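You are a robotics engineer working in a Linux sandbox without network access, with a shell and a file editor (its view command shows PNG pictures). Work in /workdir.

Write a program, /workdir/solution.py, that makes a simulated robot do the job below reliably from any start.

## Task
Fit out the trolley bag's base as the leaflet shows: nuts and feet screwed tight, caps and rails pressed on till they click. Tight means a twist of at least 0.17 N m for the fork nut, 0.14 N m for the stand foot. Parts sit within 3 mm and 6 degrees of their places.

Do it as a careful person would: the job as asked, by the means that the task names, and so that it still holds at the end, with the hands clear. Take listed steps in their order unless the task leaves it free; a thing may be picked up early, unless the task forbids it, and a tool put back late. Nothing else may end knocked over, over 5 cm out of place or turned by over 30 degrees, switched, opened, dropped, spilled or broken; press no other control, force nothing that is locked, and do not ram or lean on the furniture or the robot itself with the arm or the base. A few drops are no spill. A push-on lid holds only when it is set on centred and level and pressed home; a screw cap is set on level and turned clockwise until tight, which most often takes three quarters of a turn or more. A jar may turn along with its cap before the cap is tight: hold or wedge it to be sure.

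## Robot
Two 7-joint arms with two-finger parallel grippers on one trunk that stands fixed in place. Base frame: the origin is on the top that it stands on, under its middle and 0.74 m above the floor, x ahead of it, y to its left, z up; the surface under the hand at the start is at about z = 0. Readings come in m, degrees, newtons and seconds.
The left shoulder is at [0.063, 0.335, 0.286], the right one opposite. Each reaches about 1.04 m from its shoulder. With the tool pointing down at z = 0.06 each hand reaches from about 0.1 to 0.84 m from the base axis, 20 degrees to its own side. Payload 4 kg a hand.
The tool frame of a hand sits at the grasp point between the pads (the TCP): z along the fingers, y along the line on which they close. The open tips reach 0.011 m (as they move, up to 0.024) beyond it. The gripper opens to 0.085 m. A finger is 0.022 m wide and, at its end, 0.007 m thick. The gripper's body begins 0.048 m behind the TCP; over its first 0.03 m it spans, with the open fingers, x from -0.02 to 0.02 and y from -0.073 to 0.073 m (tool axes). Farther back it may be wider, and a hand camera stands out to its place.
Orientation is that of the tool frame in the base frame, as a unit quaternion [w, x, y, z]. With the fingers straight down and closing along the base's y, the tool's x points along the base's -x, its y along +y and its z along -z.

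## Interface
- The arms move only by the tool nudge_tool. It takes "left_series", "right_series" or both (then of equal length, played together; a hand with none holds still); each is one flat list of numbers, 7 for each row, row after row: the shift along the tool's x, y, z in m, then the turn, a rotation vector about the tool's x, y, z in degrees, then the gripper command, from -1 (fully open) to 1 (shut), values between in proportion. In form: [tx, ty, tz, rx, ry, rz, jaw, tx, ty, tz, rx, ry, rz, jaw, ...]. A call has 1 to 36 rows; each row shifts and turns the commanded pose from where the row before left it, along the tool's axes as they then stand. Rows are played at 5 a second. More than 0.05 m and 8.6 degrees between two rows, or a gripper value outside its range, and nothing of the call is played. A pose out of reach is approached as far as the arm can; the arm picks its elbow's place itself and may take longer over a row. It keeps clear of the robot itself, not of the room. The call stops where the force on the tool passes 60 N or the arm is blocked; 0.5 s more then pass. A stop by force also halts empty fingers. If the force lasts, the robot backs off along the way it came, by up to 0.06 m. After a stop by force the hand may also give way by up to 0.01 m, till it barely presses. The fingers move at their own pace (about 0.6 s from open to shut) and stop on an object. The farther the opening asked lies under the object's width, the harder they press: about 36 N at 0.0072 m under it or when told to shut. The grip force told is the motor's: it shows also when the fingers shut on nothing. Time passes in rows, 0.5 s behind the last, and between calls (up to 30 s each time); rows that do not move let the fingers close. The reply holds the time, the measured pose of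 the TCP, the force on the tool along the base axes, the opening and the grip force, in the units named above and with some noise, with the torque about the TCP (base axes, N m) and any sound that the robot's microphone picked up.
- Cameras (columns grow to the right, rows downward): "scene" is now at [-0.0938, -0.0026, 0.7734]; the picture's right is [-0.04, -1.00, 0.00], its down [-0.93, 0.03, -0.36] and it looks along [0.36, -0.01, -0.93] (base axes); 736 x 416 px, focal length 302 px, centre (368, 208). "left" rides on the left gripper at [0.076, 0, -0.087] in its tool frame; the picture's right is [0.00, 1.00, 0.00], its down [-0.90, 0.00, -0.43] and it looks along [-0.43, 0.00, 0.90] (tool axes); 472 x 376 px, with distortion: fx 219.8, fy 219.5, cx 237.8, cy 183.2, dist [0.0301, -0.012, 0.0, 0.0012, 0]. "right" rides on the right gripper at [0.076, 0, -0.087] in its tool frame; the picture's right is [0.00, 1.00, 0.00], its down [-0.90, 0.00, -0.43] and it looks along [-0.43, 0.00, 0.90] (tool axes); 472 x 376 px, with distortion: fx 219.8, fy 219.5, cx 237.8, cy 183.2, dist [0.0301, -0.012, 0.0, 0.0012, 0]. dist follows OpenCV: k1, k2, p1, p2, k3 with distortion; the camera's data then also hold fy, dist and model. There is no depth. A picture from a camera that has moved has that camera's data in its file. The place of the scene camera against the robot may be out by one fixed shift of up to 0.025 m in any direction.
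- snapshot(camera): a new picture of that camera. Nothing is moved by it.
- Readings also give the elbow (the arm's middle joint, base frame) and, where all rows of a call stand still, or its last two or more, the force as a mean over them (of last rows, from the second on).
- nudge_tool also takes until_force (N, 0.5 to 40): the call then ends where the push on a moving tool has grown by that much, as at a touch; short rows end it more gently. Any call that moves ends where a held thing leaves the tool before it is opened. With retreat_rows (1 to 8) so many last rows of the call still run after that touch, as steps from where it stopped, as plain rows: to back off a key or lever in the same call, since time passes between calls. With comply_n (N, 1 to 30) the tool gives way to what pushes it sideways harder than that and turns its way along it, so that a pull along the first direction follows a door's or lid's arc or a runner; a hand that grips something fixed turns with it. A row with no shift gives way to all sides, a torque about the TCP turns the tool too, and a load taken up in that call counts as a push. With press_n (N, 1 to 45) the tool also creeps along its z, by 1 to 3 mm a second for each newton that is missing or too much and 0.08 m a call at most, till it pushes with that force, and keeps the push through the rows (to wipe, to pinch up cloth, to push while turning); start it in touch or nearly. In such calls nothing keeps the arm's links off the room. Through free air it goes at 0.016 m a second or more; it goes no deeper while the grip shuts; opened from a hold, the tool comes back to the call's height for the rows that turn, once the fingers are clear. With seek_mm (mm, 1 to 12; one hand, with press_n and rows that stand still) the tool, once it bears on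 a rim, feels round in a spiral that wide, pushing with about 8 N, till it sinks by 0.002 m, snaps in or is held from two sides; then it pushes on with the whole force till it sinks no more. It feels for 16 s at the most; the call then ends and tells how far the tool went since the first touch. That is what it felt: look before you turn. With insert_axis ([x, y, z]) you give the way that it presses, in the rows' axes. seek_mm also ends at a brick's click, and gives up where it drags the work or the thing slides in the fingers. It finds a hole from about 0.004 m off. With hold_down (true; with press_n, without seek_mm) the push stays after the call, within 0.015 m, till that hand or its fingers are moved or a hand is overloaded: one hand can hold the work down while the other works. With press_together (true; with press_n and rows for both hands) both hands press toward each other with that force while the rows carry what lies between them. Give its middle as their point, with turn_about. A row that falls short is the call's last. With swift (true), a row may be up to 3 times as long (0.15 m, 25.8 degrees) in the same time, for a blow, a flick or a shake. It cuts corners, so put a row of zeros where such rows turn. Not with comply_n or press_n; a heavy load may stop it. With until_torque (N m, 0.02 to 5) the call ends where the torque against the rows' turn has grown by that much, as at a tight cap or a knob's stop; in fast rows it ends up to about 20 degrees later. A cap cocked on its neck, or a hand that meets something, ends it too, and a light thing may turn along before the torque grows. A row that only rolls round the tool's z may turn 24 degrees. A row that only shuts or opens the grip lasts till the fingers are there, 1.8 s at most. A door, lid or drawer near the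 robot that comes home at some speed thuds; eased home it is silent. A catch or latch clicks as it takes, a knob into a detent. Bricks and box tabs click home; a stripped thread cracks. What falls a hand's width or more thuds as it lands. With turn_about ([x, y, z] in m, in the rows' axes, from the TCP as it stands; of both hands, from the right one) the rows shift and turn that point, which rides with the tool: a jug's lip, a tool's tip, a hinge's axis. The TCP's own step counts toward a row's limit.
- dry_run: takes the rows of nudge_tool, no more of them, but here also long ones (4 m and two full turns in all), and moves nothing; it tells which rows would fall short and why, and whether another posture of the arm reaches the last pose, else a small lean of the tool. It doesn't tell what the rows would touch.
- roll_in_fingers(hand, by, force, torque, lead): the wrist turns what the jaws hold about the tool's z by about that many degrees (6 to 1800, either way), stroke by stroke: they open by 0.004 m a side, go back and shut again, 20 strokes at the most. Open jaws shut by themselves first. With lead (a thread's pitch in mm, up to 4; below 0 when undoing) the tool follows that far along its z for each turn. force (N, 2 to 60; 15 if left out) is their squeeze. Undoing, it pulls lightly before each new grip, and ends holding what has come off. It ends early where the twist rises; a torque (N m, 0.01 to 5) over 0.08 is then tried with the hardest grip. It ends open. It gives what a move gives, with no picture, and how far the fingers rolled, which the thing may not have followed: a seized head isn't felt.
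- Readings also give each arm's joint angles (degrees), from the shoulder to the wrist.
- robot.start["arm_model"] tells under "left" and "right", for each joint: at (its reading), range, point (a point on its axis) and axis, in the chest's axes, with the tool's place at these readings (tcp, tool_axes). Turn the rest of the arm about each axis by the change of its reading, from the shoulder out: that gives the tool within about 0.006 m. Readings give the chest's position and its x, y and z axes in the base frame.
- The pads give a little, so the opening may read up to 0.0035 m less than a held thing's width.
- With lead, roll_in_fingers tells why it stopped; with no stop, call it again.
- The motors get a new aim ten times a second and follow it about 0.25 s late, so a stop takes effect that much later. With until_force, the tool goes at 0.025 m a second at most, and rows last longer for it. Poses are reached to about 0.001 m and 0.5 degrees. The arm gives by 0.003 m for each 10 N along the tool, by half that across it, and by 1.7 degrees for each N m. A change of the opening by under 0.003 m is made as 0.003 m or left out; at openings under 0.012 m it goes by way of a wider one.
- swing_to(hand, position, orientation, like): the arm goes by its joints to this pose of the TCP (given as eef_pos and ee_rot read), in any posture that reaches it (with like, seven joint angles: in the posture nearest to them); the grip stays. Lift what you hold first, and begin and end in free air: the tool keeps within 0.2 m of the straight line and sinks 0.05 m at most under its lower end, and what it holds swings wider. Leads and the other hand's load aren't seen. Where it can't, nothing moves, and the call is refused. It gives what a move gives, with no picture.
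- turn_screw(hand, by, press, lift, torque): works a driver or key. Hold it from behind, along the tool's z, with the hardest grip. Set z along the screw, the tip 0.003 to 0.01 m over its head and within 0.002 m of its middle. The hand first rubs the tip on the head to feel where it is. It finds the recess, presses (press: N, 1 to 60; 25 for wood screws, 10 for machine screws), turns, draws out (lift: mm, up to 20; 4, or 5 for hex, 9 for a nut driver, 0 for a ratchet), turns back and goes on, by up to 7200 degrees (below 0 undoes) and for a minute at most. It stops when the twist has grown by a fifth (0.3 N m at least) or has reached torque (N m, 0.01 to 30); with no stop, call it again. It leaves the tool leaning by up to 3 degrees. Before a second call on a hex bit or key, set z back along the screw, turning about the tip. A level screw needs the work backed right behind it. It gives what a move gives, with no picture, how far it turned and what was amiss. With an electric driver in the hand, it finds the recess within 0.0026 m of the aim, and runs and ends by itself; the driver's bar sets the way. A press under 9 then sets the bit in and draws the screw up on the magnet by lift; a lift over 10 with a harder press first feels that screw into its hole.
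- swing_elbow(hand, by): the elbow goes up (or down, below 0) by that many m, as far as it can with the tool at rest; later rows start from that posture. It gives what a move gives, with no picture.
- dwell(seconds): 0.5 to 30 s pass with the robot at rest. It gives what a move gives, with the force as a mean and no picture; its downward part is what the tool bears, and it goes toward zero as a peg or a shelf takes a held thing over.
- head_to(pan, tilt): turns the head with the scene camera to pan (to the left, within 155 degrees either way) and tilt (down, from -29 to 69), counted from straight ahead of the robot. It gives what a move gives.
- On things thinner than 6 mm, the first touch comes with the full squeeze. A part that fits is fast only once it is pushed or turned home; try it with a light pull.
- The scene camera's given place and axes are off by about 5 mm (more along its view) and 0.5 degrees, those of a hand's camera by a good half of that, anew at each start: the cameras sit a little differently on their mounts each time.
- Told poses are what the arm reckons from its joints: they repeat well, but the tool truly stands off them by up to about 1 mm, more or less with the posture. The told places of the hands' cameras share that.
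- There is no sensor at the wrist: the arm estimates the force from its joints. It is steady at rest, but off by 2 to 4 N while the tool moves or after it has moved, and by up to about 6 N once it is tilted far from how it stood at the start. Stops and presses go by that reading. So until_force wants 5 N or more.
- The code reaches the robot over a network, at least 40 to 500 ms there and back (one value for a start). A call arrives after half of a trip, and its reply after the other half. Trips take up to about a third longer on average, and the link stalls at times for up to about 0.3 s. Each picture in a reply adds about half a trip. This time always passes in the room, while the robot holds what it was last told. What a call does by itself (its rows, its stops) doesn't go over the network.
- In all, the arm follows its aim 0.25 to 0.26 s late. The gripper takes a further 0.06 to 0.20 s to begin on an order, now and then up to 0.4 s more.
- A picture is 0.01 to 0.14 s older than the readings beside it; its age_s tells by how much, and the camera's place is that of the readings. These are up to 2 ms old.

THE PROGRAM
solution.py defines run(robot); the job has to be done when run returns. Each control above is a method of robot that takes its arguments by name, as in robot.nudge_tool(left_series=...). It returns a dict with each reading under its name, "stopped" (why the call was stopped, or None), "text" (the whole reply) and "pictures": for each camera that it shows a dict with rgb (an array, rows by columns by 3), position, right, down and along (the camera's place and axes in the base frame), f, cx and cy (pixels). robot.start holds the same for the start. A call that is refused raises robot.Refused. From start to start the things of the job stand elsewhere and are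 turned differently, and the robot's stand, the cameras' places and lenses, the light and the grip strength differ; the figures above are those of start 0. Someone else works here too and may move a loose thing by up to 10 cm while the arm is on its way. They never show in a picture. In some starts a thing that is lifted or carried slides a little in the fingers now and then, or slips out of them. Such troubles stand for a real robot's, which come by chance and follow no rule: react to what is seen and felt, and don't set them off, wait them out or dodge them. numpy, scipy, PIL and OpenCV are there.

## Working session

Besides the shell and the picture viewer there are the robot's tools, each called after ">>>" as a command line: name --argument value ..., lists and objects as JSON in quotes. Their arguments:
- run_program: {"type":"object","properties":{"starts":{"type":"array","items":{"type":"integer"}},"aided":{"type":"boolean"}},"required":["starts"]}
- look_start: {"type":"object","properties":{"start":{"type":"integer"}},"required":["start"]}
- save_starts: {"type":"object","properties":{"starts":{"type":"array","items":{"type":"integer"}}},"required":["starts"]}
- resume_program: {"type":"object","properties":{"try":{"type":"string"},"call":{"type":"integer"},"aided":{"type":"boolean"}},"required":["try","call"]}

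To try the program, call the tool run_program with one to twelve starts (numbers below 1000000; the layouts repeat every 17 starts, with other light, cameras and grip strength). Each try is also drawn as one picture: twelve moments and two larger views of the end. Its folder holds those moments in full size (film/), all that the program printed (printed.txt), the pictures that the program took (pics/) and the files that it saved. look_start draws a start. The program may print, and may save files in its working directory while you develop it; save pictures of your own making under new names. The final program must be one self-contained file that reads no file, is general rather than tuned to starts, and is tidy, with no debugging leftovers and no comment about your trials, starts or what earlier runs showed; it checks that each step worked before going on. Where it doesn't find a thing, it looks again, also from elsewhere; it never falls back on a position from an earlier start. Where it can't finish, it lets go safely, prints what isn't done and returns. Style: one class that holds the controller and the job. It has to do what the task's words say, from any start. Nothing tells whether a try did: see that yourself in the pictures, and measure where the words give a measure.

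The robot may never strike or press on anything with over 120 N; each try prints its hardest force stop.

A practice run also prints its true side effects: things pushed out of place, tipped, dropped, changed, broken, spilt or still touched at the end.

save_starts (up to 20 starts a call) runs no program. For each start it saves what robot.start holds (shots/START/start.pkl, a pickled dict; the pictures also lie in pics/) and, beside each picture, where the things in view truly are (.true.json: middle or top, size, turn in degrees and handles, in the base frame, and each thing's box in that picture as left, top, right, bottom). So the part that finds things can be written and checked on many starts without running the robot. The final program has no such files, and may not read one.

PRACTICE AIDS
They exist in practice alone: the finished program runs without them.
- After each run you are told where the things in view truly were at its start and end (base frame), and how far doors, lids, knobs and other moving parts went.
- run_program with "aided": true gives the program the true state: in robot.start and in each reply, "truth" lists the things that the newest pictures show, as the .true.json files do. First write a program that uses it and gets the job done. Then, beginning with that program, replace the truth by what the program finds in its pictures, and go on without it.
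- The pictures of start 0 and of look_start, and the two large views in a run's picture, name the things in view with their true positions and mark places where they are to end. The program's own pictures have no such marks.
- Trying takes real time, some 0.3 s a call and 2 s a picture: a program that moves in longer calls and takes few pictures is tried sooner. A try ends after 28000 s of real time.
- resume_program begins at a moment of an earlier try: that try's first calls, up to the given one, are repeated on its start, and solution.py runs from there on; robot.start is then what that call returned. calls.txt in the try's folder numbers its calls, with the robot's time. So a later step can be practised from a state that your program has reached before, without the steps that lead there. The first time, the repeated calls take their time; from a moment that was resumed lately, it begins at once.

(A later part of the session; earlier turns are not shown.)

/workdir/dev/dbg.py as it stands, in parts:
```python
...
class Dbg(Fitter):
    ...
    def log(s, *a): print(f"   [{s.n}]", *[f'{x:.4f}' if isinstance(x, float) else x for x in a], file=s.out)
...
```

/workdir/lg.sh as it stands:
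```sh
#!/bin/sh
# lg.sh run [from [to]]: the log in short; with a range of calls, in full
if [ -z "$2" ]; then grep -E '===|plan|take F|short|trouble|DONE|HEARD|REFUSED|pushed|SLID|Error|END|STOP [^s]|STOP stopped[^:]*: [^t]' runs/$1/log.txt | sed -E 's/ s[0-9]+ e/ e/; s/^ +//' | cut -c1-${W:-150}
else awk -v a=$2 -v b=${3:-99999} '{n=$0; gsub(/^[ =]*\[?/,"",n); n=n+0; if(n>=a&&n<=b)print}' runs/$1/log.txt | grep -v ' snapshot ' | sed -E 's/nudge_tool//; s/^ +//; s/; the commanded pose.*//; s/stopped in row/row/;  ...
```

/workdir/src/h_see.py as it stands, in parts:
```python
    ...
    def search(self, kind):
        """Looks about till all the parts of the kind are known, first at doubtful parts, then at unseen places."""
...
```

```bash
cd /workdir && cat src/g_job.py src/j_fit.py
```

```text
# ---------------------------------------------------------------- the controller and the job

OPEN = 0.085
TRAVEL_HEIGHT = 0.125
APPROACH = 0.055
MAX_LEAN = 58
ROOMY = 0.024
TOUCH = 6
TIGHT = {NUT: 0.25, FOOT: 0.2}
CAMERA = pose_of((0.0763, 0, -0.0866), np.array([[0, 1, 0], [-0.9028, 0, -0.4301], [-0.4301, 0, 0.9028]]).T)
MAST = [(np.array(a), np.array(b), radius) for a, b, radius in (
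    ((0, 0, 0), (0, 0, 0.05), 0.055), ((0.045, 0, 0.125), (-0.08, 0, 0.1), 0.047), ((0, 0, 0.13), (-0.17, 0, 0.7), 0.04))]
RETRIES = np.array([(0, 0), (0, 0), (1.5, 0), (-1.5, 0), (0, 1.5), (0, -1.5), (3, 0), (-3, 0)]) * MM
CELLS = np.mgrid[-0.33:0.24:0.02, -0.61:0.62:0.02, 0:1].T[0]


class Stuck(Exception):
    """A step that didn't work."""


class Fitter:
    def __init__(self, robot):
        self.robot = robot
        self.state = dict(robot.start)
        self.arms = {hand: make_arm(robot.start["arm_model"][hand], robot.start["chest position"]) for hand in HANDS}
        self.jaws = dict.fromkeys(HANDS, OPEN)
        self.aims = {hand: self.tool(hand) for hand in HANDS}
        self.parked = set()
        self.resting = {hand: self.links(hand, self.ranked_postures(hand, self.park_pose(hand))[0][1]) for hand in HANDS}
        self.mounts = {camera: np.eye(4) for camera in (*HANDS, "scene")}
        self.offsets = {hand: (self.tool(hand) @ CAMERA)[:3, 3] - robot.start["pictures"][hand]["position"] for hand in HANDS}
        self.pan = None
        self.slots = make_slots()
        self.parts = []
        self.unseen = np.ones(CELLS.shape[:2])
        self.held = None
        self.clicks = 0
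        self.failures = []

    # ------------------------------------------------------------ talking to the robot

    def call(self, control, **arguments):
        try:
            reply = getattr(self.robot, control)(**arguments)
        except self.robot.Refused as refusal:
            raise Stuck(str(refusal)) from None
        self.state.update(reply)
        self.clicks += bool(re.search(r"heard:.*(snap|click)", reply["text"]))
        if self.held and self.width(self.held.hand) < self.held.width - 0.008:
            self.lose()
        return reply

    def lose(self):
        held, self.held = self.held, None
        self.aims[held.hand] = self.tool(held.hand)
        self.suspect(self.tool(held.hand)[:3, 3])
        raise Stuck(f"the {held.kind.name} slipped out of the fingers")

    def tool(self, hand):
        return pose_of(self.state[hand + "_eef_pos"], Rotation.from_quat(np.roll(self.state[hand + "_ee_rot"], -1)).as_matrix())

    def joints(self, hand):
        return np.array(self.state[hand + "_joint angles"])

    def width(self, hand):
        return self.state[hand + "_gripper_width"]

    def note_aim(self, hand, pose):
        """Notes where the arm is told to be, which is finer than its readings unless it didn't get there."""
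        distance, angle = apart(pose, self.tool(hand))
        self.aims[hand] = pose if distance < 3 * MM and angle < 2 else self.tool(hand)

    def play(self, hand, rows, **options):
        """Plays rows of a shift, a turn and an opening."""
        self.parked.discard(hand)
        for first in range(0, len(rows), 36):
            batch = np.array(rows[first:first + 36], float)
            self.jaws[hand] = batch[-1, 6]
            batch[:, 6] = np.clip(1 - 2 * batch[:, 6] / OPEN, -1, 1)
            reply = self.call("nudge_tool", **{hand + "_series": batch.ravel().tolist()}, **options)
            if reply["stopped"]:
                break
        return reply

    def slide(self, hand, goal, step=0.025, opening=None, **options):
        """Moves in a straight line; returns why it stopped short, if it did."""
        start = self.aims[hand]
        change = inverse(start) @ goal
        spin = rotation_vector(change)
        count = max(1, math.ceil(max(np.linalg.norm(change[:3, 3]) / step, np.degrees(np.linalg.norm(spin)) / 8)))
        opening = self.jaws[hand] if opening is None else opening
        stopped = self.play(hand, [[*rotation(-spin * k / count) @ change[:3, 3] / count, *np.degrees(spin) / count, opening]
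                                   for k in range(count)], **options)["stopped"]
        way = twist_between(start, goal)
        got = twist_between(start, self.tool(hand))[:3] @ way[:3] / (way[:3] @ way[:3] + 1e-12)
        self.note_aim(hand, twisted(start, way * got) if stopped else goal)
        return stopped

    def feel(self, hand, goal, step=0.005):
        """Moves in a straight line till something is touched; returns how far short of the goal it ends."""
        way = unit(goal[:3, 3] - self.aims[hand][:3, 3])
        self.slide(hand, goal, step, until_force=TOUCH)
        return (goal[:3, 3] - self.tool(hand)[:3, 3]) @ way

    def press(self, hand, force):
        self.play(hand, [[0] * 7] * 5, press_n=force)
        self.aims[hand] = self.aims[hand] @ shift(z=(inverse(self.aims[hand]) @ self.tool(hand))[2, 3])

    def grip(self, hand, opening):
        return self.play(hand, [[0] * 6 + [opening]])

    # ------------------------------------------------------------ what is in the way

    def things(self, but=None):
        """The shapes and poses of the loose and the mounted parts."""
        return ([(part.kind.shape, part.pose) for part in self.parts if part is not but]
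                + [(slot.kind.shape, self.pan @ slot.pose) for slot in self.slots if slot.filled and slot is not but])

    def obstacles(self, but=None):
        bench = () if self.pan is None else (TABLE, PAN, STUDS, BOARD, HOLDERS)
        return [(shape, self.pan) for shape in bench] + self.things(but)

    def links(self, hand, joints):
        """The arm as capsules from its foot to its finger tips."""
        tool, (shoulder, elbow, wrist) = forward(self.arms[hand], joints)
        return [(shoulder * (1, 1, 0), shoulder, 0.055), (shoulder, elbow, 0.062), (elbow, wrist, 0.05),
                (wrist, carry(tool, -0.15 * Z), 0.045), (carry(tool, (0.015, 0, -0.13)), carry(tool, -0.04 * Z), 0.085)]

    def has_room(self, points, obstacles, gap):
        """Whether the points keep that far from all the obstacles."""
        points = points[points[:, 2] < TRAVEL_HEIGHT + gap]
        if not len(points):
            return True
        low, high = points.min(0), points.max(0)
        for shape, pose in obstacles:
            middle = carry(pose, shape.middle)
            if np.linalg.norm(middle - middle.clip(low, high)) < shape.radius + gap and gap_to(shape, pose, points, gap) < gap:
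                return False
        return True

    def hand_has_room(self, tool, opening, obstacles, gap, back=0.0):
        """Whether the hand keeps that gap at the pose, and on its way there from farther back."""
        model, way = hand_model(round(opening / MM)), np.arange(0, back + MM, APPROACH / 3)[:, None, None] * Z
        return all(self.has_room(carry(tool, (points - way).reshape(-1, 3)), obstacles, gap + spare)
                   for points, spare in ((model.fingers, 0), (model.body, 0.003)))

    def arm_gap(self, hand, joints, other_links, body):
        """How much nearer the arm and these points of its hand might come to the robot itself or the furniture."""
        def furniture(points, least):
            return 1 if self.pan is None else gap_to(BACKDROP, self.pan, points, least + ROOMY) - least

        own = self.links(hand, joints)
        gaps = [along_segment(a, b, body).min() - radius for a, b, radius in MAST + other_links + own[:2]]
        gaps.append(furniture(body, 0.004))
        for index, (start, end, thickness) in enumerate(own[1:4]):
            spine, others = np.linspace(start, end, 8), MAST + other_links + own[:1] * (index == 2)
            gaps += [spine[:, 2].min() - thickness - (0.05 if index == 2 else 0.11), furniture(spine, 0.06)]
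            gaps += [along_segment(a, b, spine).min() - radius - thickness for a, b, radius in others]
        return min(gaps)

    def ranked_postures(self, hand, tool, start=None):
        """(cost, joints) of the postures that reach the pose, easiest first; the way from `start` counts too."""
        arm, swivels = self.arms[hand], np.arange(-60.0, 61, 15)
        joints = postures(arm, tool, swivels)[0]
        spare = np.minimum(joints - arm.limits[:, 0], arm.limits[:, 1] - joints)
        cost = (np.resize(np.abs(swivels), len(joints)) / 15 + np.abs(joints[:, [2, 4]]).sum(1) / 60
                + (np.maximum(0, (20, 20, 20, 8, 20, 15, 20) - spare) / 4).sum(1))
        if start is not None:
            cost += np.abs(joints - start).max(1, initial=0) / 40
        return [(cost[k], joints[k]) for k in np.argsort(cost) if spare[k].min() > 1.5]

    def posture(self, hand, tool, opening, start=None, within=360):
        """The easiest posture for the pose that keeps clear, or None."""
        model = hand_model(round(opening / MM))
        body = carry(tool, np.vstack([model.body, model.fingers[::8]]))
        for cost, joints in self.ranked_postures(hand, tool, start)[:3]:
            if start is None or np.abs(joints - start).max() < within:
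                gap = self.arm_gap(hand, joints, self.resting[other_hand(hand)], body)
                if gap > 0:
                    return Bag(cost=cost, joints=joints, cramped=12 * max(0, 1 - gap / ROOMY) ** 2)
        return None

    def outline(self, hand):
        """Points on the hand and what it holds, in the tool frame."""
        model = hand_model(round(self.width(hand) / MM))
        load = [carry(self.held.in_hand, self.held.kind.skin)] if self.held and self.held.hand == hand else []
        return np.vstack([model.body, model.fingers[::4], *load])

    # ------------------------------------------------------------ getting about

    def raised(self, hand, tool, height=TRAVEL_HEIGHT):
        return moved(tool, Z * max(0, height - carry(tool, self.outline(hand))[:, 2].min()))

    def swing_is_clear(self, hand, start, end):
        """Whether the arm can turn its joints from start to end, where it may be as cramped as it is at either."""
        points, other = self.outline(hand), other_hand(hand)
        other_links, obstacles = self.links(other, self.joints(other)), self.obstacles()

        def cloud(joints):
            return carry(forward(self.arms[hand], joints)[0], points)

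        least = min(0.008, *(self.arm_gap(hand, joints, other_links, cloud(joints)) - 0.004 for joints in (start, end)))
        for joints in np.linspace(start, end, 2 + int(np.abs(end - start).max() / 5))[1:]:
            body = cloud(joints)
            if (body[:, 2].min() < 0.09 or not self.has_room(body, obstacles, 0.015)
                    or self.arm_gap(hand, joints, other_links, body) < least):
                return False
        return True

    def swings(self, hand, start, goal, like=None):
        """Yields the postures at the pose to which the way is clear, of those like the given one."""
        for _, joints in self.ranked_postures(hand, goal, start if like is None else like)[:5]:
            if (like is None or np.abs(joints - like).max() < 100) and self.swing_is_clear(hand, start, joints):
                yield joints

    def swing(self, hand, goal, like=None):
        """Swings to the pose if there is a clear way; returns whether it got there."""
        for joints in self.swings(hand, self.joints(hand), goal, like):
            self.parked.discard(hand)
            held = self.held
            try:
                self.call("swing_to", hand=hand, position=goal[:3, 3].tolist(), like=joints.tolist(),
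                          orientation=np.roll(Rotation.from_matrix(goal[:3, :3]).as_quat(), 1).tolist())
            except Stuck:
                if held is not self.held:
                    raise
                continue
            self.note_aim(hand, goal)
            return self.is_at(hand, goal)
        return False

    def is_at(self, hand, pose, within=0.004):
        return apart(self.tool(hand), pose)[0] < within

    def lift(self, hand, height=TRAVEL_HEIGHT):
        """Raises the hand; where the arm is too cramped for that, it first draws back along the fingers."""
        for _ in range(2):
            lifted = self.raised(hand, self.aims[hand], height)
            if self.is_at(hand, lifted) or not self.ranked_postures(hand, lifted):
                return
            self.slide(hand, lifted)
            if not self.is_at(hand, lifted, 0.015):
                self.slide(hand, self.aims[hand] @ shift(z=-APPROACH))

    def travel(self, hand, goal, like=None, make_way=True):
        """Lifts the hand clear, takes it over and lets it down to the pose."""
        if make_way:
            self.park(other_hand(hand))
        for height in TRAVEL_HEIGHT + np.array([0, 0.05, 0.12]):
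            self.lift(hand, height)
            if self.swing(hand, self.raised(hand, goal, height), like):
                break
        else:
            self.detour(hand, goal, like)
        if not self.is_at(hand, goal):
            self.slide(hand, goal)

    def detour(self, hand, goal, like):
        """Swings to above the pose by way of a stop in the open."""
        ends = [self.raised(hand, goal, TRAVEL_HEIGHT + more) for more in (0, 0.05)]
        for (x, y), yaw, end in itertools.product(((0.42, 0.3), (0.35, 0.05), (0.4, -0.2)), (180, 90, -90), ends):
            stop = shift(x, SIDES[hand] * y, 0.3) @ pointing_down(yaw)
            for joints in self.swings(hand, self.joints(hand), stop):
                if (next(self.swings(hand, joints, end, like), None) is not None
                        and self.swing(hand, stop, joints) and self.swing(hand, end, like)):
                    return
        raise Stuck(f"the {hand} hand finds no clear way")

    def park_pose(self, hand):
        return shift(0.27, SIDES[hand] * 0.58, 0.33) @ pointing_down(SIDES[hand] * -60)

    def park(self, hand):
        if hand not in self.parked:
            self.travel(hand, self.park_pose(hand), make_way=False)
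            self.parked.add(hand)
            self.resting[hand] = self.links(hand, self.joints(hand))

    # ------------------------------------------------------------ taking and setting down

    def take(self, slot, plan):
        """Looks closely at the part and grips it; returns the plan as it then stands, or None if that came to nothing."""
        hand, near, wide = plan.pick.hand, plan.pick.tool @ shift(z=-APPROACH), max(0.05, plan.pick.opening)
        self.failures.append(plan.pick.tool)
        self.lift(hand)
        self.grip(hand, wide if self.hand_has_room(near, wide, self.obstacles(), 0.005) else plan.pick.opening)
        views = [self.overlook(hand, near, plan.pick.joints)]
        self.study(views)
        if plan.part not in self.parts or not self.hand_has_room(near, self.jaws[hand], self.obstacles(), MM):
            return None
        self.descend(hand, near)
        self.study(views + [self.look(hand)], closely=True)
        plan = self.plan(slot, plan)
        if not plan:
            return None
        self.slide(hand, plan.pick.tool @ shift(z=-APPROACH), opening=plan.pick.opening)
        if self.reach_in(hand, plan.pick.tool):
            missed = (inverse(self.aims[hand]) @ plan.pick.tool)[:3, 3] * (1, 0, 1)
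            self.grip(hand, 0)
            if -0.0045 < self.width(hand) - plan.grasp.width < 0.003:
                self.parts.remove(plan.part)
                self.held = Bag(kind=slot.kind, hand=hand, width=plan.grasp.width, in_hand=pose_of(missed) @ inverse(plan.grasp.pose))
                self.lift(hand)
                self.failures.pop()
                return plan
        plan.part.grain = np.inf
        self.let_go(hand, plan.pick.opening)
        return None

    def reach_in(self, hand, tool):
        """Feels its way to the pose; returns whether it got there."""
        return any(self.feel(hand, tool) < 1.5 * MM for _ in range(2))

    def let_go(self, hand, opening):
        self.held = None
        self.grip(hand, opening)
        self.slide(hand, self.aims[hand] @ shift(z=-APPROACH), 0.015)

    def grasp_held(self):
        return Bag(pose=inverse(self.held.in_hand), width=self.held.width)

    def set_down(self, rests):
        """Sets the held part down in a free place, on the first of the rests that allows it."""
        held, hand = self.held, self.held.hand
        self.lift(hand)
        for rest in rests:
            stage = self.staging(held.kind, hand, self.grasp_held(), rest, start=self.joints(hand))
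            if stage:
                self.travel(hand, self.raised(hand, stage.tool), stage.joints)
                self.sight_held(self.look(hand))
                self.descend(hand, moved(stage.tool, Z * 0.025))
                any(self.feel(hand, stage.tool) < 2 * MM for _ in range(2))
                return self.leave(rest, stage.opening)
        raise Stuck(f"there is no room to set down the {held.kind.name}")

    def leave(self, rest, opening):
        """Lets go of the held part where it is."""
        held = self.held
        pose = settled(held.kind, rest, self.tool(held.hand) @ held.in_hand, self.pan)
        self.parts.append(Bag(kind=held.kind, pose=pose, rest=rest, cradle=None, share=1, grain=np.inf, visited=False))
        self.suspect(pose[:3, 3])
        self.let_go(held.hand, opening)

    # ------------------------------------------------------------ fitting

    def aim(self, slot, views):
        """The tool's pose that puts the held part into the slot, as these views show the slot."""
        held, pan = self.held, self.sight_pan(slot, views)
        tools = (levelled(pan) if slot.way[2] == 0 else pan) @ slot.pose @ held.kind.twins @ inverse(held.in_hand)
        return min(tools, key=lambda tool: apart(tool, self.tool(held.hand))[1])

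    def gauge(self, tool):
        """Touches the held part down on the pan, with the tool turned so, to learn just how it lies between the fingers."""
        held, hand = self.held, self.held.hand
        load = carry(held.in_hand, held.kind.skin)
        for place in sorted(carry(self.pan, GAUGE_PLACES), key=lambda place: np.linalg.norm(place - tool[:3, 3])):
            probe = pose_of(place - Z * (load @ tool[2, :3]).min(), tool[:3, :3])
            if (self.has_room(carry(probe, self.outline(hand)), self.things() + [(STUDS, self.pan)], 0.004)
                    and self.posture(hand, probe, held.width, self.joints(hand), 60)):
                break
        else:
            return
        self.descend(hand, moved(probe, Z * 0.01))
        if self.feel(hand, moved(probe, -Z * 0.005), 0.002) > MM:
            self.note_touchdown()
            self.sight_held(self.look(hand), grounded=True)
            self.note_touchdown()
        self.lift(hand)

    def note_touchdown(self):
        tool = self.tool(self.held.hand)
        pose = tool @ self.held.in_hand
        self.held.in_hand = inverse(tool) @ moved(pose, Z * (PAN_TOP - carry(pose, self.held.kind.shape.corners)[:, 2].min()))

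    def mount(self, slot):
        """Brings the held part into the slot and makes it fast."""
        hand, way, level = self.held.hand, self.way(slot), slot.way[2] == 0
        place = self.placing(slot, hand, self.grasp_held(), self.joints(hand), lean_limit=3)
        if not place:
            raise Stuck(f"the {slot.kind.name} can't be brought to its place as it is held")
        self.failures.append(place.tool)
        views = [self.overlook(hand, self.before(slot, place.tool), place.joints)]
        self.sight_held(views[0])
        for _ in range(5):
            goal = self.aim(slot, views)
            if level:
                self.lift(hand)
                self.gauge(goal)
                goal = self.aim(slot, views)
            if level or len(views) == 1:
                self.descend(hand, moved(self.before(slot, goal), -way * 0.003))
            views[1:] = [self.look(hand)]
            if not level:
                self.sight_held(views[1])
            goal = self.aim(slot, views)
            self.log("aim", goal[:3, 3] * 1000)  #D
            goal = moved(goal, RETRIES[slot.misses % len(RETRIES)] @ [np.cross(goal[:3, 1], way), goal[:3, 1]])
            self.slide(hand, self.before(slot, goal), 0.01)
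            if self.drive_home(slot, hand, goal, views):
                self.failures.pop()
                return self.finish(slot, hand, place.opening)
            slot.misses += slot.kind is not AXLE_CAP
            self.slide(hand, self.before(slot, goal), 0.01)
            if slot.kind is AXLE_CAP:
                self.push_pin_back(slot, hand, goal)
        raise Stuck(f"the {slot.kind.name} doesn't go into its place")

    def drive_home(self, slot, hand, goal, views):
        """Pushes the held part in along its way; returns whether it has caught on."""
        clicks = self.clicks
        short = self.feel(hand, moved(goal, self.way(slot) * 0.002), 0.003) - 0.002
        self.log("short", short)  #D
        if short > slot.caught:
            return False
        if slot.kind in (RAIL, HANDLE_CAP):
            for force in (13, 19, 27):
                if self.clicks == clicks:
                    self.press(hand, force)
            return self.clicks > clicks
        if slot.kind is AXLE_CAP:
            pin = slot.hosts[0]
            pushed_out = self.standoff(pin, self.sight_pan(pin, views), [self.look(hand)])
            self.log("pushed", pushed_out)  #D
            pin.done = pushed_out is not None and pushed_out < 0.0058
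            return pin.done
        return True

    def push_pin_back(self, slot, hand, goal):
        """Pushes the axle pin, which the held cap has driven out, home again with the cap's back."""
        outside = moved(goal, self.way(slot) * 0.098)
        if not (self.has_room(carry(outside, self.outline(hand)), self.obstacles(), 0.004)
                and self.posture(hand, outside, self.held.width, self.joints(hand), 60)):
            raise Stuck("the axle cap has driven the pin out")
        self.lift(hand)
        self.descend(hand, outside)
        self.feel(hand, moved(goal, self.way(slot) * 0.065), 0.004)
        self.slide(hand, outside)
        slot.hosts[0].done = True

    def screw(self, slot, hand):
        """Turns the part till it is tight; returns whether it got so."""
        self.held = None
        for _ in range(5):
            reply = self.call("roll_in_fingers", hand=hand, by=1080, force=15, torque=TIGHT[slot.kind], lead=1.0)
            self.aims[hand] = self.tool(hand)
            if reply["stopped"]:
                return "twist" in reply["stopped"]
        return False

    def come_to(self, slot, accesses):
        """Takes the best of the accesses to a mounted part, as far as a close look; returns it with the pan's pose and the views."""
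        accesses = [access for access in accesses if access]
        if not accesses:
            raise Stuck(f"no hand gets at the {slot.kind.name}")
        access = min(accesses, key=lambda access: access.cost + 3 * (other_hand(access.hand) not in self.parked))
        hand, on_pan = access.hand, inverse(self.pan) @ access.tool
        self.lift(hand)
        self.grip(hand, access.opening)
        views = [self.overlook(hand, access.tool @ shift(z=-APPROACH), access.joints)]
        self.descend(hand, self.sight_pan(slot, views) @ on_pan @ shift(z=-APPROACH))
        views.append(self.look(hand))
        pan = self.sight_pan(slot, views)
        access.tool = pan @ on_pan
        return access, pan, views

    def squeeze(self, slot):
        """Snaps the axle cap on by pinching it against the pin's head; the opening tells whether it is on."""
        axle = self.pan @ shift(0.062, slot.side * 0.106, 0.035)
        options = [(abs(pitch) / 8, axle @ pointing_down(yaw, pitch) @ shift(z=-0.01)) for yaw in (0, 180) for pitch in (0, 20, -20)]
        access, _, _ = self.come_to(slot, [self.access(hand, options, 0.078, self.obstacles(), start=self.joints(hand))
                                           for hand in HANDS])
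        hand, clicks = access.hand, self.clicks
        self.slide(hand, access.tool @ shift(z=-APPROACH))
        if self.reach_in(hand, access.tool):
            for opening in (0.072, 0.061, 0.055):
                if self.clicks == clicks:
                    self.grip(hand, opening)
        span = self.width(hand)
        slot.done = self.clicks > clicks or abs(span - 0.0688) < 0.001
        self.log("confirm", span, slot.done)  #D
        self.let_go(hand, OPEN)
        if span < 0.066:
            self.miss(slot, [self.look(hand)])

    def finish(self, slot, hand, opening):
        """Makes the part fast where it needs more than a push, lets go and sees that it sits in its place."""
        slot.filled = True
        fast = self.screw(slot, hand) if slot.kind in TIGHT else True
        self.let_go(hand, opening)
        if slot.kind is AXLE_CAP:
            self.squeeze(slot)
        else:
            self.confirm(slot, hand, fast)

    def confirm(self, slot, hand, fast):
        views = [self.look(hand)]
        gap = self.standoff(slot, self.sight_pan(slot, views), views)
        self.log("confirm", gap, fast)  #D
        slot.done = fast and gap is not None and gap < 0.004
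        if gap is None:
            self.miss(slot, views)

    def miss(self, slot, views):
        """Notes that the slot's part isn't in it after all, and looks for it."""
        slot.filled = slot.done = False
        self.suspect(carry(self.pan, slot.pose[:3, 3]))
        self.study(views)

    def refit(self, slot):
        """Takes hold of a part that is in its slot but not home, and drives it home."""
        if slot.kind is AXLE_CAP:
            return self.squeeze(slot)
        grasps = [grasp for grasp in slot.kind.grasps if grasp.cost == 0]
        access, pan, views = self.come_to(slot, [self.placing(slot, hand, grasp, self.joints(hand))
                                                 for hand in HANDS for grasp in grasps])
        hand, gap = access.hand, self.standoff(slot, pan, views)
        if gap is None:
            return self.miss(slot, views)
        tool = moved(access.tool, -self.way(slot) * gap)
        self.slide(hand, tool @ shift(z=-APPROACH))
        if self.reach_in(hand, tool):
            self.grip(hand, 0)
            if self.drive_home(slot, hand, access.tool, views) or gap < MM:
                return self.finish(slot, hand, access.opening)
        self.let_go(hand, access.opening)

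    # ------------------------------------------------------------ the job

    def attempt(self, slot):
        if slot.filled:
            return self.refit(slot)
        self.search(slot.kind)
        plan = self.plan(slot)
        if not plan:
            parts = [part for part in self.parts if part.kind is slot.kind]
            for part in parts:
                self.parts.remove(part)
                self.suspect(part.pose[:3, 3])
            raise Stuck(f"no {slot.kind.name} can be taken" if parts else f"no {slot.kind.name} is to be found")
        plan = self.take(slot, plan)
        if plan and plan.rest is None:
            self.mount(slot)
        elif plan:
            self.set_down([plan.rest])

    def make_safe(self):
        """Sets down what is held and draws the hands back from the work."""
        with contextlib.suppress(Stuck):
            if self.held:
                self.set_down(self.held.kind.rests)
        with contextlib.suppress(Stuck):
            if held := self.held:
                tool = self.tool(held.hand)
                self.feel(held.hand, moved(tool, -Z * carry(tool, self.outline(held.hand))[:, 2].min()))
                self.leave(held.kind.rests[0], min(OPEN, held.width + 0.012))
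        for hand in HANDS:
            with contextlib.suppress(Stuck):
                if not self.held and self.tool(hand)[2, 3] < TRAVEL_HEIGHT:
                    self.let_go(hand, min(OPEN, self.width(hand) + 0.008))

    def next_slot(self):
        return next((slot for slot in self.slots if not slot.done and slot.tries < 20 and all(host.done for host in slot.hosts)), None)

    def run(self):
        troubles = {}
        try:
            self.survey()
            while slot := self.next_slot():
                slot.tries += 1
                try:
                    self.attempt(slot)
                except Stuck as trouble:
                    self.log("trouble", trouble)  #D
                    troubles[slot] = trouble
                    self.make_safe()
        except Stuck as trouble:
            print("Stopped:", trouble)
        for hand in HANDS:
            with contextlib.suppress(Stuck):
                self.park(hand)
        for slot in self.slots:
            if not slot.done:
                side = "" if slot.kind.count == 1 else " on the left" if slot.side > 0 else " on the right"
                print(f"Not done: the {slot.kind.name}{side}; {troubles.get(slot, 'it is not fast in its place')}.")
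        if all(slot.done for slot in self.slots):
            print("All parts are fitted.")
```

```bash
cd /workdir && cat src/j_fit.py | head -5; grep -h EXP runs/019_start*/log.txt | head -20; grep -c EXP runs/019_start*/log.txt; python3 bad.py 019 | head -60
```

```text
    # ------------------------------------------------------------ taking and setting down

    def take(self, slot, plan):
        """Looks closely at the part and grips it; returns the plan as it then stands, or None if that came to nothing."""
        hand, near, wide = plan.pick.hand, plan.pick.tool @ shift(z=-APPROACH), max(0.05, plan.pick.opening)
   [170] EXP 0 0 -0.3527 -0.2658 0.1491 -0.0084 2.7600 2.4356 -1.3251
   [184] EXP 1 1 -0.2900 0.7914 -0.3072 -0.2084 2.8486 1.8172 -1.4721
   [198] EXP 2 2 0.4371 -0.3614 0.8206 -1.2084 10.7916 10.5404 -0.9088
   [211] EXP 3 0 -0.4677 0.3238 -0.4611 -0.6084 10.8813 10.8191 -0.9997
   [225] EXP 4 1 0.5581 -0.6000 1.1405 -2.1084 12.8777 12.0650 -1.4729
   [244] EXP 5 2 -0.4578 -0.4526 -1.1883 -0.7070 10.8550 10.0571 -0.7020
   [257] EXP 6 0 -0.7555 0.4112 -1.2587 -0.0070 10.9030 10.8065 -1.5271
   [271] EXP 7 1 -0.7817 -0.7295 -1.6006 -1.3070 12.0229 11.9533 -0.9025
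   [285] EXP 8 2 -0.2210 0.1604 -0.2852 -1.2070 10.9473 11.0004 -0.7413
   [298] EXP 9 0 0.8135 0.4232 0.2544 -0.7070 10.8774 11.0318 -0.8590
   [317] EXP 10 1 -0.4976 -0.5364 -1.1647 -0.4272 10.1129 9.2890 -0.7528
   [331] EXP 11 2 0.2281 -0.1821 -0.7607 -0.2272 8.2303 8.2085 -0.4402
   [344] EXP 12 0 -0.1689 -0.0264 -1.2212 -0.6272 10.0650 9.3737 -0.2560
   [358] EXP 13 1 0.6021 0.7008 -0.2545 -1.0272 10.3082 10.3448 -0.5824
   [372] EXP 14 2 -0.5987 -0.5245 -1.4621 -3.7272 12.3525 11.4578 -1.0491
   [390] EXP 15 0 -0.0004 -0.4525 0.2342 -0.2351 3.0636 3.7215 -1.1931
   [404] EXP 16 1 -0.6464 -0.4797 0.1466 -0.9351 11.2588 10.5646 -1.5077
   [418] EXP 17 2 0.5739 0.1852 0.3361 -0.3351 9.2403 8.4488 -0.6638
   [431] EXP 18 0 0.8408 -0.4711 1.2489 -2.2351 12.1508 11.7539 0.8508
   [445] EXP 19 1 -0.6780 0.7047 -0.8321 0.3649 10.5474 10.2281 0.4455
runs/019_start0/log.txt:45
runs/019_start1/log.txt:45
runs/019_start10/log.txt:40
runs/019_start14/log.txt:0
runs/019_start2/log.txt:45
runs/019_start3/log.txt:45
runs/019_start5/log.txt:45
runs/019_start6/log.txt:45
runs/019_start7/log.txt:45
runs/019_start9/log.txt:0
019_start0
   fork nut L: [45]r7 stage thud T:slipped out of the fin [57]r8 stage [78]r s6 c0
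019_start1
   axle pin R: [89]r s47 s47 s49 s47 s49 T:doesn't go into its pl [170]r8 s47 s49 s0 c0
019_start2
   axle pin R: [107]r s48 s1 c0
019_start3
   axle pin L: [90]l notake [93]l s-1 c0
019_start7
   axle cap L: [132]r notake [135]r15 slid
019_start9
   fork nut R: [45]r STOP T:slipped out of the fin [56]l8 stage [79]l s5 c0
   axle cap R: [148]l notake [151]l15 notake [154]l17 stage notake [160]l stage slid [178]l notake
019_start10
   axle cap R: [115]l slid slid thud T:slipped out of the fin [568]l15 STOP T:slipped out of the fin [594]l15 STOP T:slipped out of the fin [743]l37 stage
019_start14
   axle cap R: [114]l notake [117]l notake [120]l15 stage notake [126]l stage slid [144]l15 refused refused refused refused refused refused refused refused refused refused refused refused refused refused refused refused refused refused refused refused refused refused refused refused refused refused refused refused refused refused refused refused refused refused refused refused refused refused refused refused refused refused refused refused refused refused refused refused refused refused refused refused refused refused refused refused refused refused refused refused refused refused refused refused refused refused refused T:finds no clear way slid
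```

```bash
cd /workdir && cat > dev/e12a.py <<'E'
import glob,re,numpy as np,sys
R=[]
for f in sorted(glob.glob(f'runs/{sys.argv[1]}_start*/log.txt')):
    n=int(re.search(r'start(\d+)',f)[1]); rows=[[n]+[float(x) for x in l.split('EXP')[1].split()] for l in open(f) if 'EXP' in l]
    if rows:
        r=np.array(rows); R.append(r)
        print(n,' '.join(f'm{m}:{(r[r[:,2]==m,7]<5.5).sum()}/{(r[:,2]==m).sum()}' for m in range(3)), ''.join('+' if x<5.5 else '?' if x<8 else '.' for x in r[:,7]))
R=np.vstack(R); np.save('v/e12.npy',R)
import matplotlib; matplotlib.use('Agg'); import matplotlib.pyplot as plt
fig,ax=plt.subplots(2,3,figsize=(15,9))
for m in range(3):
    r=R[R[:,2]==m]
    ax[0,m].scatter(r[:,3],r[:,4],c=r[:,7],cmap='jet',vmin=2,vmax=12); ax[0,m].set_title(f'mode {m} commanded'); ax[0,m].grid()
    ax[1,m].scatter(r[:,5],r[:,6],c=r[:,7],cmap='jet',vmin=2,vmax=12); ax[1,m].set_title('got'); ax[1,m].grid()
plt.tight_layout(); plt.savefig('v/a.png',dpi=75)
E
python3 dev/e12a.py 019; W=200 ./lg.sh 019_start14 110 150 | head -70
```

```text
0 m0:6/15 m1:3/15 m2:2/15 ++.............+....?.+?+?++..+.+.??+?..+....
1 m0:8/15 m1:5/15 m2:7/15 +.++?+....?....+++?.+?..++?..+++++..++?.+++?.
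10 m0:9/14 m1:7/13 m2:4/13 ++.+....++++++?+...+.....+.++++++?+??..+
2 m0:8/15 m1:7/15 m2:3/15 +.++?+?++++?+?.??????.+..+.++.++?...+..++...?
3 m0:0/15 m1:3/15 m2:3/15 ?.?..+?.?......?+........+......+....+...+.?.
5 m0:8/15 m1:4/15 m2:8/15 ++++.++....+++?.??+.+++..?+??+++++.+.........
6 m0:5/15 m1:4/15 m2:1/15 ++..?++...+..+...........+...?+?...?...+..+?.
7 m0:5/15 m1:4/15 m2:6/15 +.+.?.+.......+.?.?+.++...+?.++.+..?+++.+....
110 t389   l[352.7  28.3  92. ] l0 y180 w15.7 F[ 1 -2 -1] H[-0.4  1.1  0.6]t90
111 t393  {'until_force': 6} l[352.5  81.5  91.7] l0 y180 w15.7 F[ 1 -6 -4] H[0.7 0.9 0.1]t90
[111] short -0.0005
112 t395   l[352.4  81.5  91.7] l0 y180 w22.3 F[ 1 -1 -2]
113 t396   l[352.3  83.3 146.3] l0 y180 w22.3 F[ 1 -1 -3]
[114]   pan share 0.7891 453.7547
[114]   pan [290.1 221.4  37.7] [0.05 0.06 0.34]
[114]   standoff [0.51 0.44 0.44 0.45 0.26 0.33 0.25 0.34] 53.0519
[114] confirm 0.0003 True
[114] DONE axle pin R true-est [-0.7 -1.2 -0. ] yaw0.0 tilt90
=== [114] t396 cpu42 axle cap R try 1
[114] plan left axle cap[268 -90  26]z0.00 s1464 e0.78 g0.9 cost2.1 lean0 w18 open34 rest None
115 t398   l[352.4  83.2 146.8] l0 y180 w50.4 F[ 1 -1 -3]
116 t399 swing_to  l[317.5 -84.  146. ] l0 y-180 w50.4 F[-1  1  1] dq20 off2
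[117]   - axle cap[268 -90  26]z0.00 s1464 e0.78 g0.9
[117]   + axle cap[265 -88  18]z0.00 s410 e0.78 g1.0 true-est [ 0.6 -2.   8.1] yaw0.0 tilt90
[117] take False
=== [117] t399 cpu43 axle cap R try 2
[117] plan left axle cap[266 531  26]z0.00 s404 e0.75 g1.5 cost4.0 lean0 w18 open34 rest None
118 t401   l[317.3 -83.9 146.1] l0 y-180 w50.4 F[0 1 1]
119 t406 swing_to  l[316.2 525.2 145.8] l0 y0 w50.4 F[ 1  0 -3] dq95 off0
[120]   - axle cap[266 531  26]z0.00 s404 e0.75 g1.5
[120]   - fork nut[275 375  17]z1.00 s213 e0.36 g1.6
[120]   + axle cap[265 529  18]z0.00 s401 e0.76 g1.0 true-est [2.2 0.9 8.1] yaw180.0 tilt90
[120] take False
=== [120] t406 cpu44 axle cap R try 3
[120] plan left axle cap[265 -88  18]z0.00 s410 e0.78 g1.0 cost8.1 lean15 w18 open34 rest [1. 0. 0.]
121 t409   l[316.3 524.9 145.7] l0 y-0 w50.4 F[ 1  0 -3]
122 t414 swing_to  l[293.1 -87.9 153.5] l15 y-180 w50.4 F[ 1  0 -2] dq107 off0
124 t416   l[244.8 -87.7 153.8] l15 y-180 w50.4 F[ 1  0 -1]
125 t417   l[245.  -88.3  94.2] l15 y-180 w50.4 F[ 1 -1 -2]
[126]   - stand foot[273   7  38]z1.00 s4238 e0.70 g1.5
[126]   - fork nut[118 -99   9]z1.00 s864 e0.77 g1.6
[126]   + stand foot[273   9  39]z1.00 s2342 e0.87 g1.0 true-est [-0.9 -1.1  0.7] yaw66.0 tilt0
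[126]   + fork nut[115 -96  12]z0.01 s1020 e0.39 g1.0 true-est [ 2.4 -2.4 -4.3] yaw-173.0 tilt0
[126] again None
[126] take False
=== [126] t417 cpu46 axle cap R try 4
[126] plan left axle cap[270 -88  18]z-0.00 s537 e0.55 g1.0 cost8.8 lean0 w16 open32 rest [1. 0. 0.]
127 t421   l[244.8 -87.4 154.5] l15 y-180 w50.4 F[ 2 -1 -2]
128 t422   l[244.7 -87.5 154.3] l15 y-180 w50.4 F[ 2 -1 -2]
129 t429 swing_to  l[ 263.7 -137.   145.7] l0 y83 w50.4 F[ 1  0 -1] dq119 off2
131 t430   l[269.5 -88.3 146.4] l0 y83 w50.4 F[ 2  0 -1]
132 t431   l[269.9 -87.6  96.5] l0 y83 w50.4 F[ 0  0 -1]
[133] again left axle cap[269 -90  19]z-0.00 s623 e0.66 g1.0 cost7.8 lean0 w16 open32 rest [1. 0. 0.]
134 t433   l[269.  -89.4  98.6] l0 y89 w32.4 F[-1  0 -2]
135 t436  {'until_force': 6} l[269.7 -89.4  43.9] l0 y89 w32.4 F[ 0 -1 -1]
136 t437   l[269.7 -89.5  43.8] l0 y89 w16.0 F[ 0 -1 -1]
137 t439   l[269.  -88.7 158.3] l0 y89 w16.0 F[ 0 -3 -2] H[ 3.  -0.2 -7.2]t91
[137] take True
138 t440 swing_to  l[ 231.8 -141.4  157.9] l0 y90 w16.0 F[ 0 -1 -1] dq8 off0 H[ 2.8  0.6 -7.6]t91
[139]   held share 0.8511 71.7762
[139]   SLID [-0.   0.1 -3.4] [ 0.01 -0.01  0.01] true-est [-2.9  0.5  4.2] yaw8.0 tilt91
140 t441   l[ 232.1 -140.6  154.5] l0 y90 w16.0 F[ 0  0 -1] H[ 3.1  0.7 -4.6]t91
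141 t443   l[ 232.8 -141.1   66.9] l0 y90 w16.0 F[ 1 -1 -2] H[ 3.8  0.2 -4.2]t91
142 t444  {'until_force': 6} l[ 232.6 -141.1   42.1] l0 y90 w16.0 F[ 0  1 -3] H[ 3.6  0.2 -4. ]t91
143 t445   l[ 232.6 -141.1   42.3] l0 y90 w32.4 F[ 0  1 -3]
144 t447   l[ 232.7 -141.1   97.9] l0 y90 w32.4 F[ 1 -1 -2]
=== [144] t447 cpu49 axle cap R try 5
[144] plan left axle cap[ 233 -141   18]z-0.00 s0 e1.00 ginf cost6.6 lean15 w18 open30 rest None
145 t448   l[ 232.1 -140.6  148.5] l0 y90 w32.4 F[ 0 -2  0]
146 t449   l[ 232.2 -140.7  148.5] l0 y90 w50.4 F[ 0 -2  1]
147 t452 swing_to  l[ 261.7 -144.6  153.4] l15 y5 w50.4 F[ 0 -1 -2] dq48 off1
[148]   + fork nut[115 -96  11]z0.74 s179 e0.50 g1.2 true-est [ 1.6 -1.8 -3.4] yaw-173.0 tilt0
149 t454   l[ 213.6 -148.9  154.1] l15 y5 w50.4 F[ 1 -1 -3]
150 t456   l[ 213.  -149.6   91.2] l15 y5 w50.4 F[ 0 -1 -1]Traceback (most recent call last):
  File "/workdir/dev/e12a.py", line 9, in <module>
    import matplotlib; matplotlib.use('Agg'); import matplotlib.pyplot as plt
    ^^^^^^^^^^^^^^^^^
ModuleNotFoundError: No module named 'matplotlib'
```

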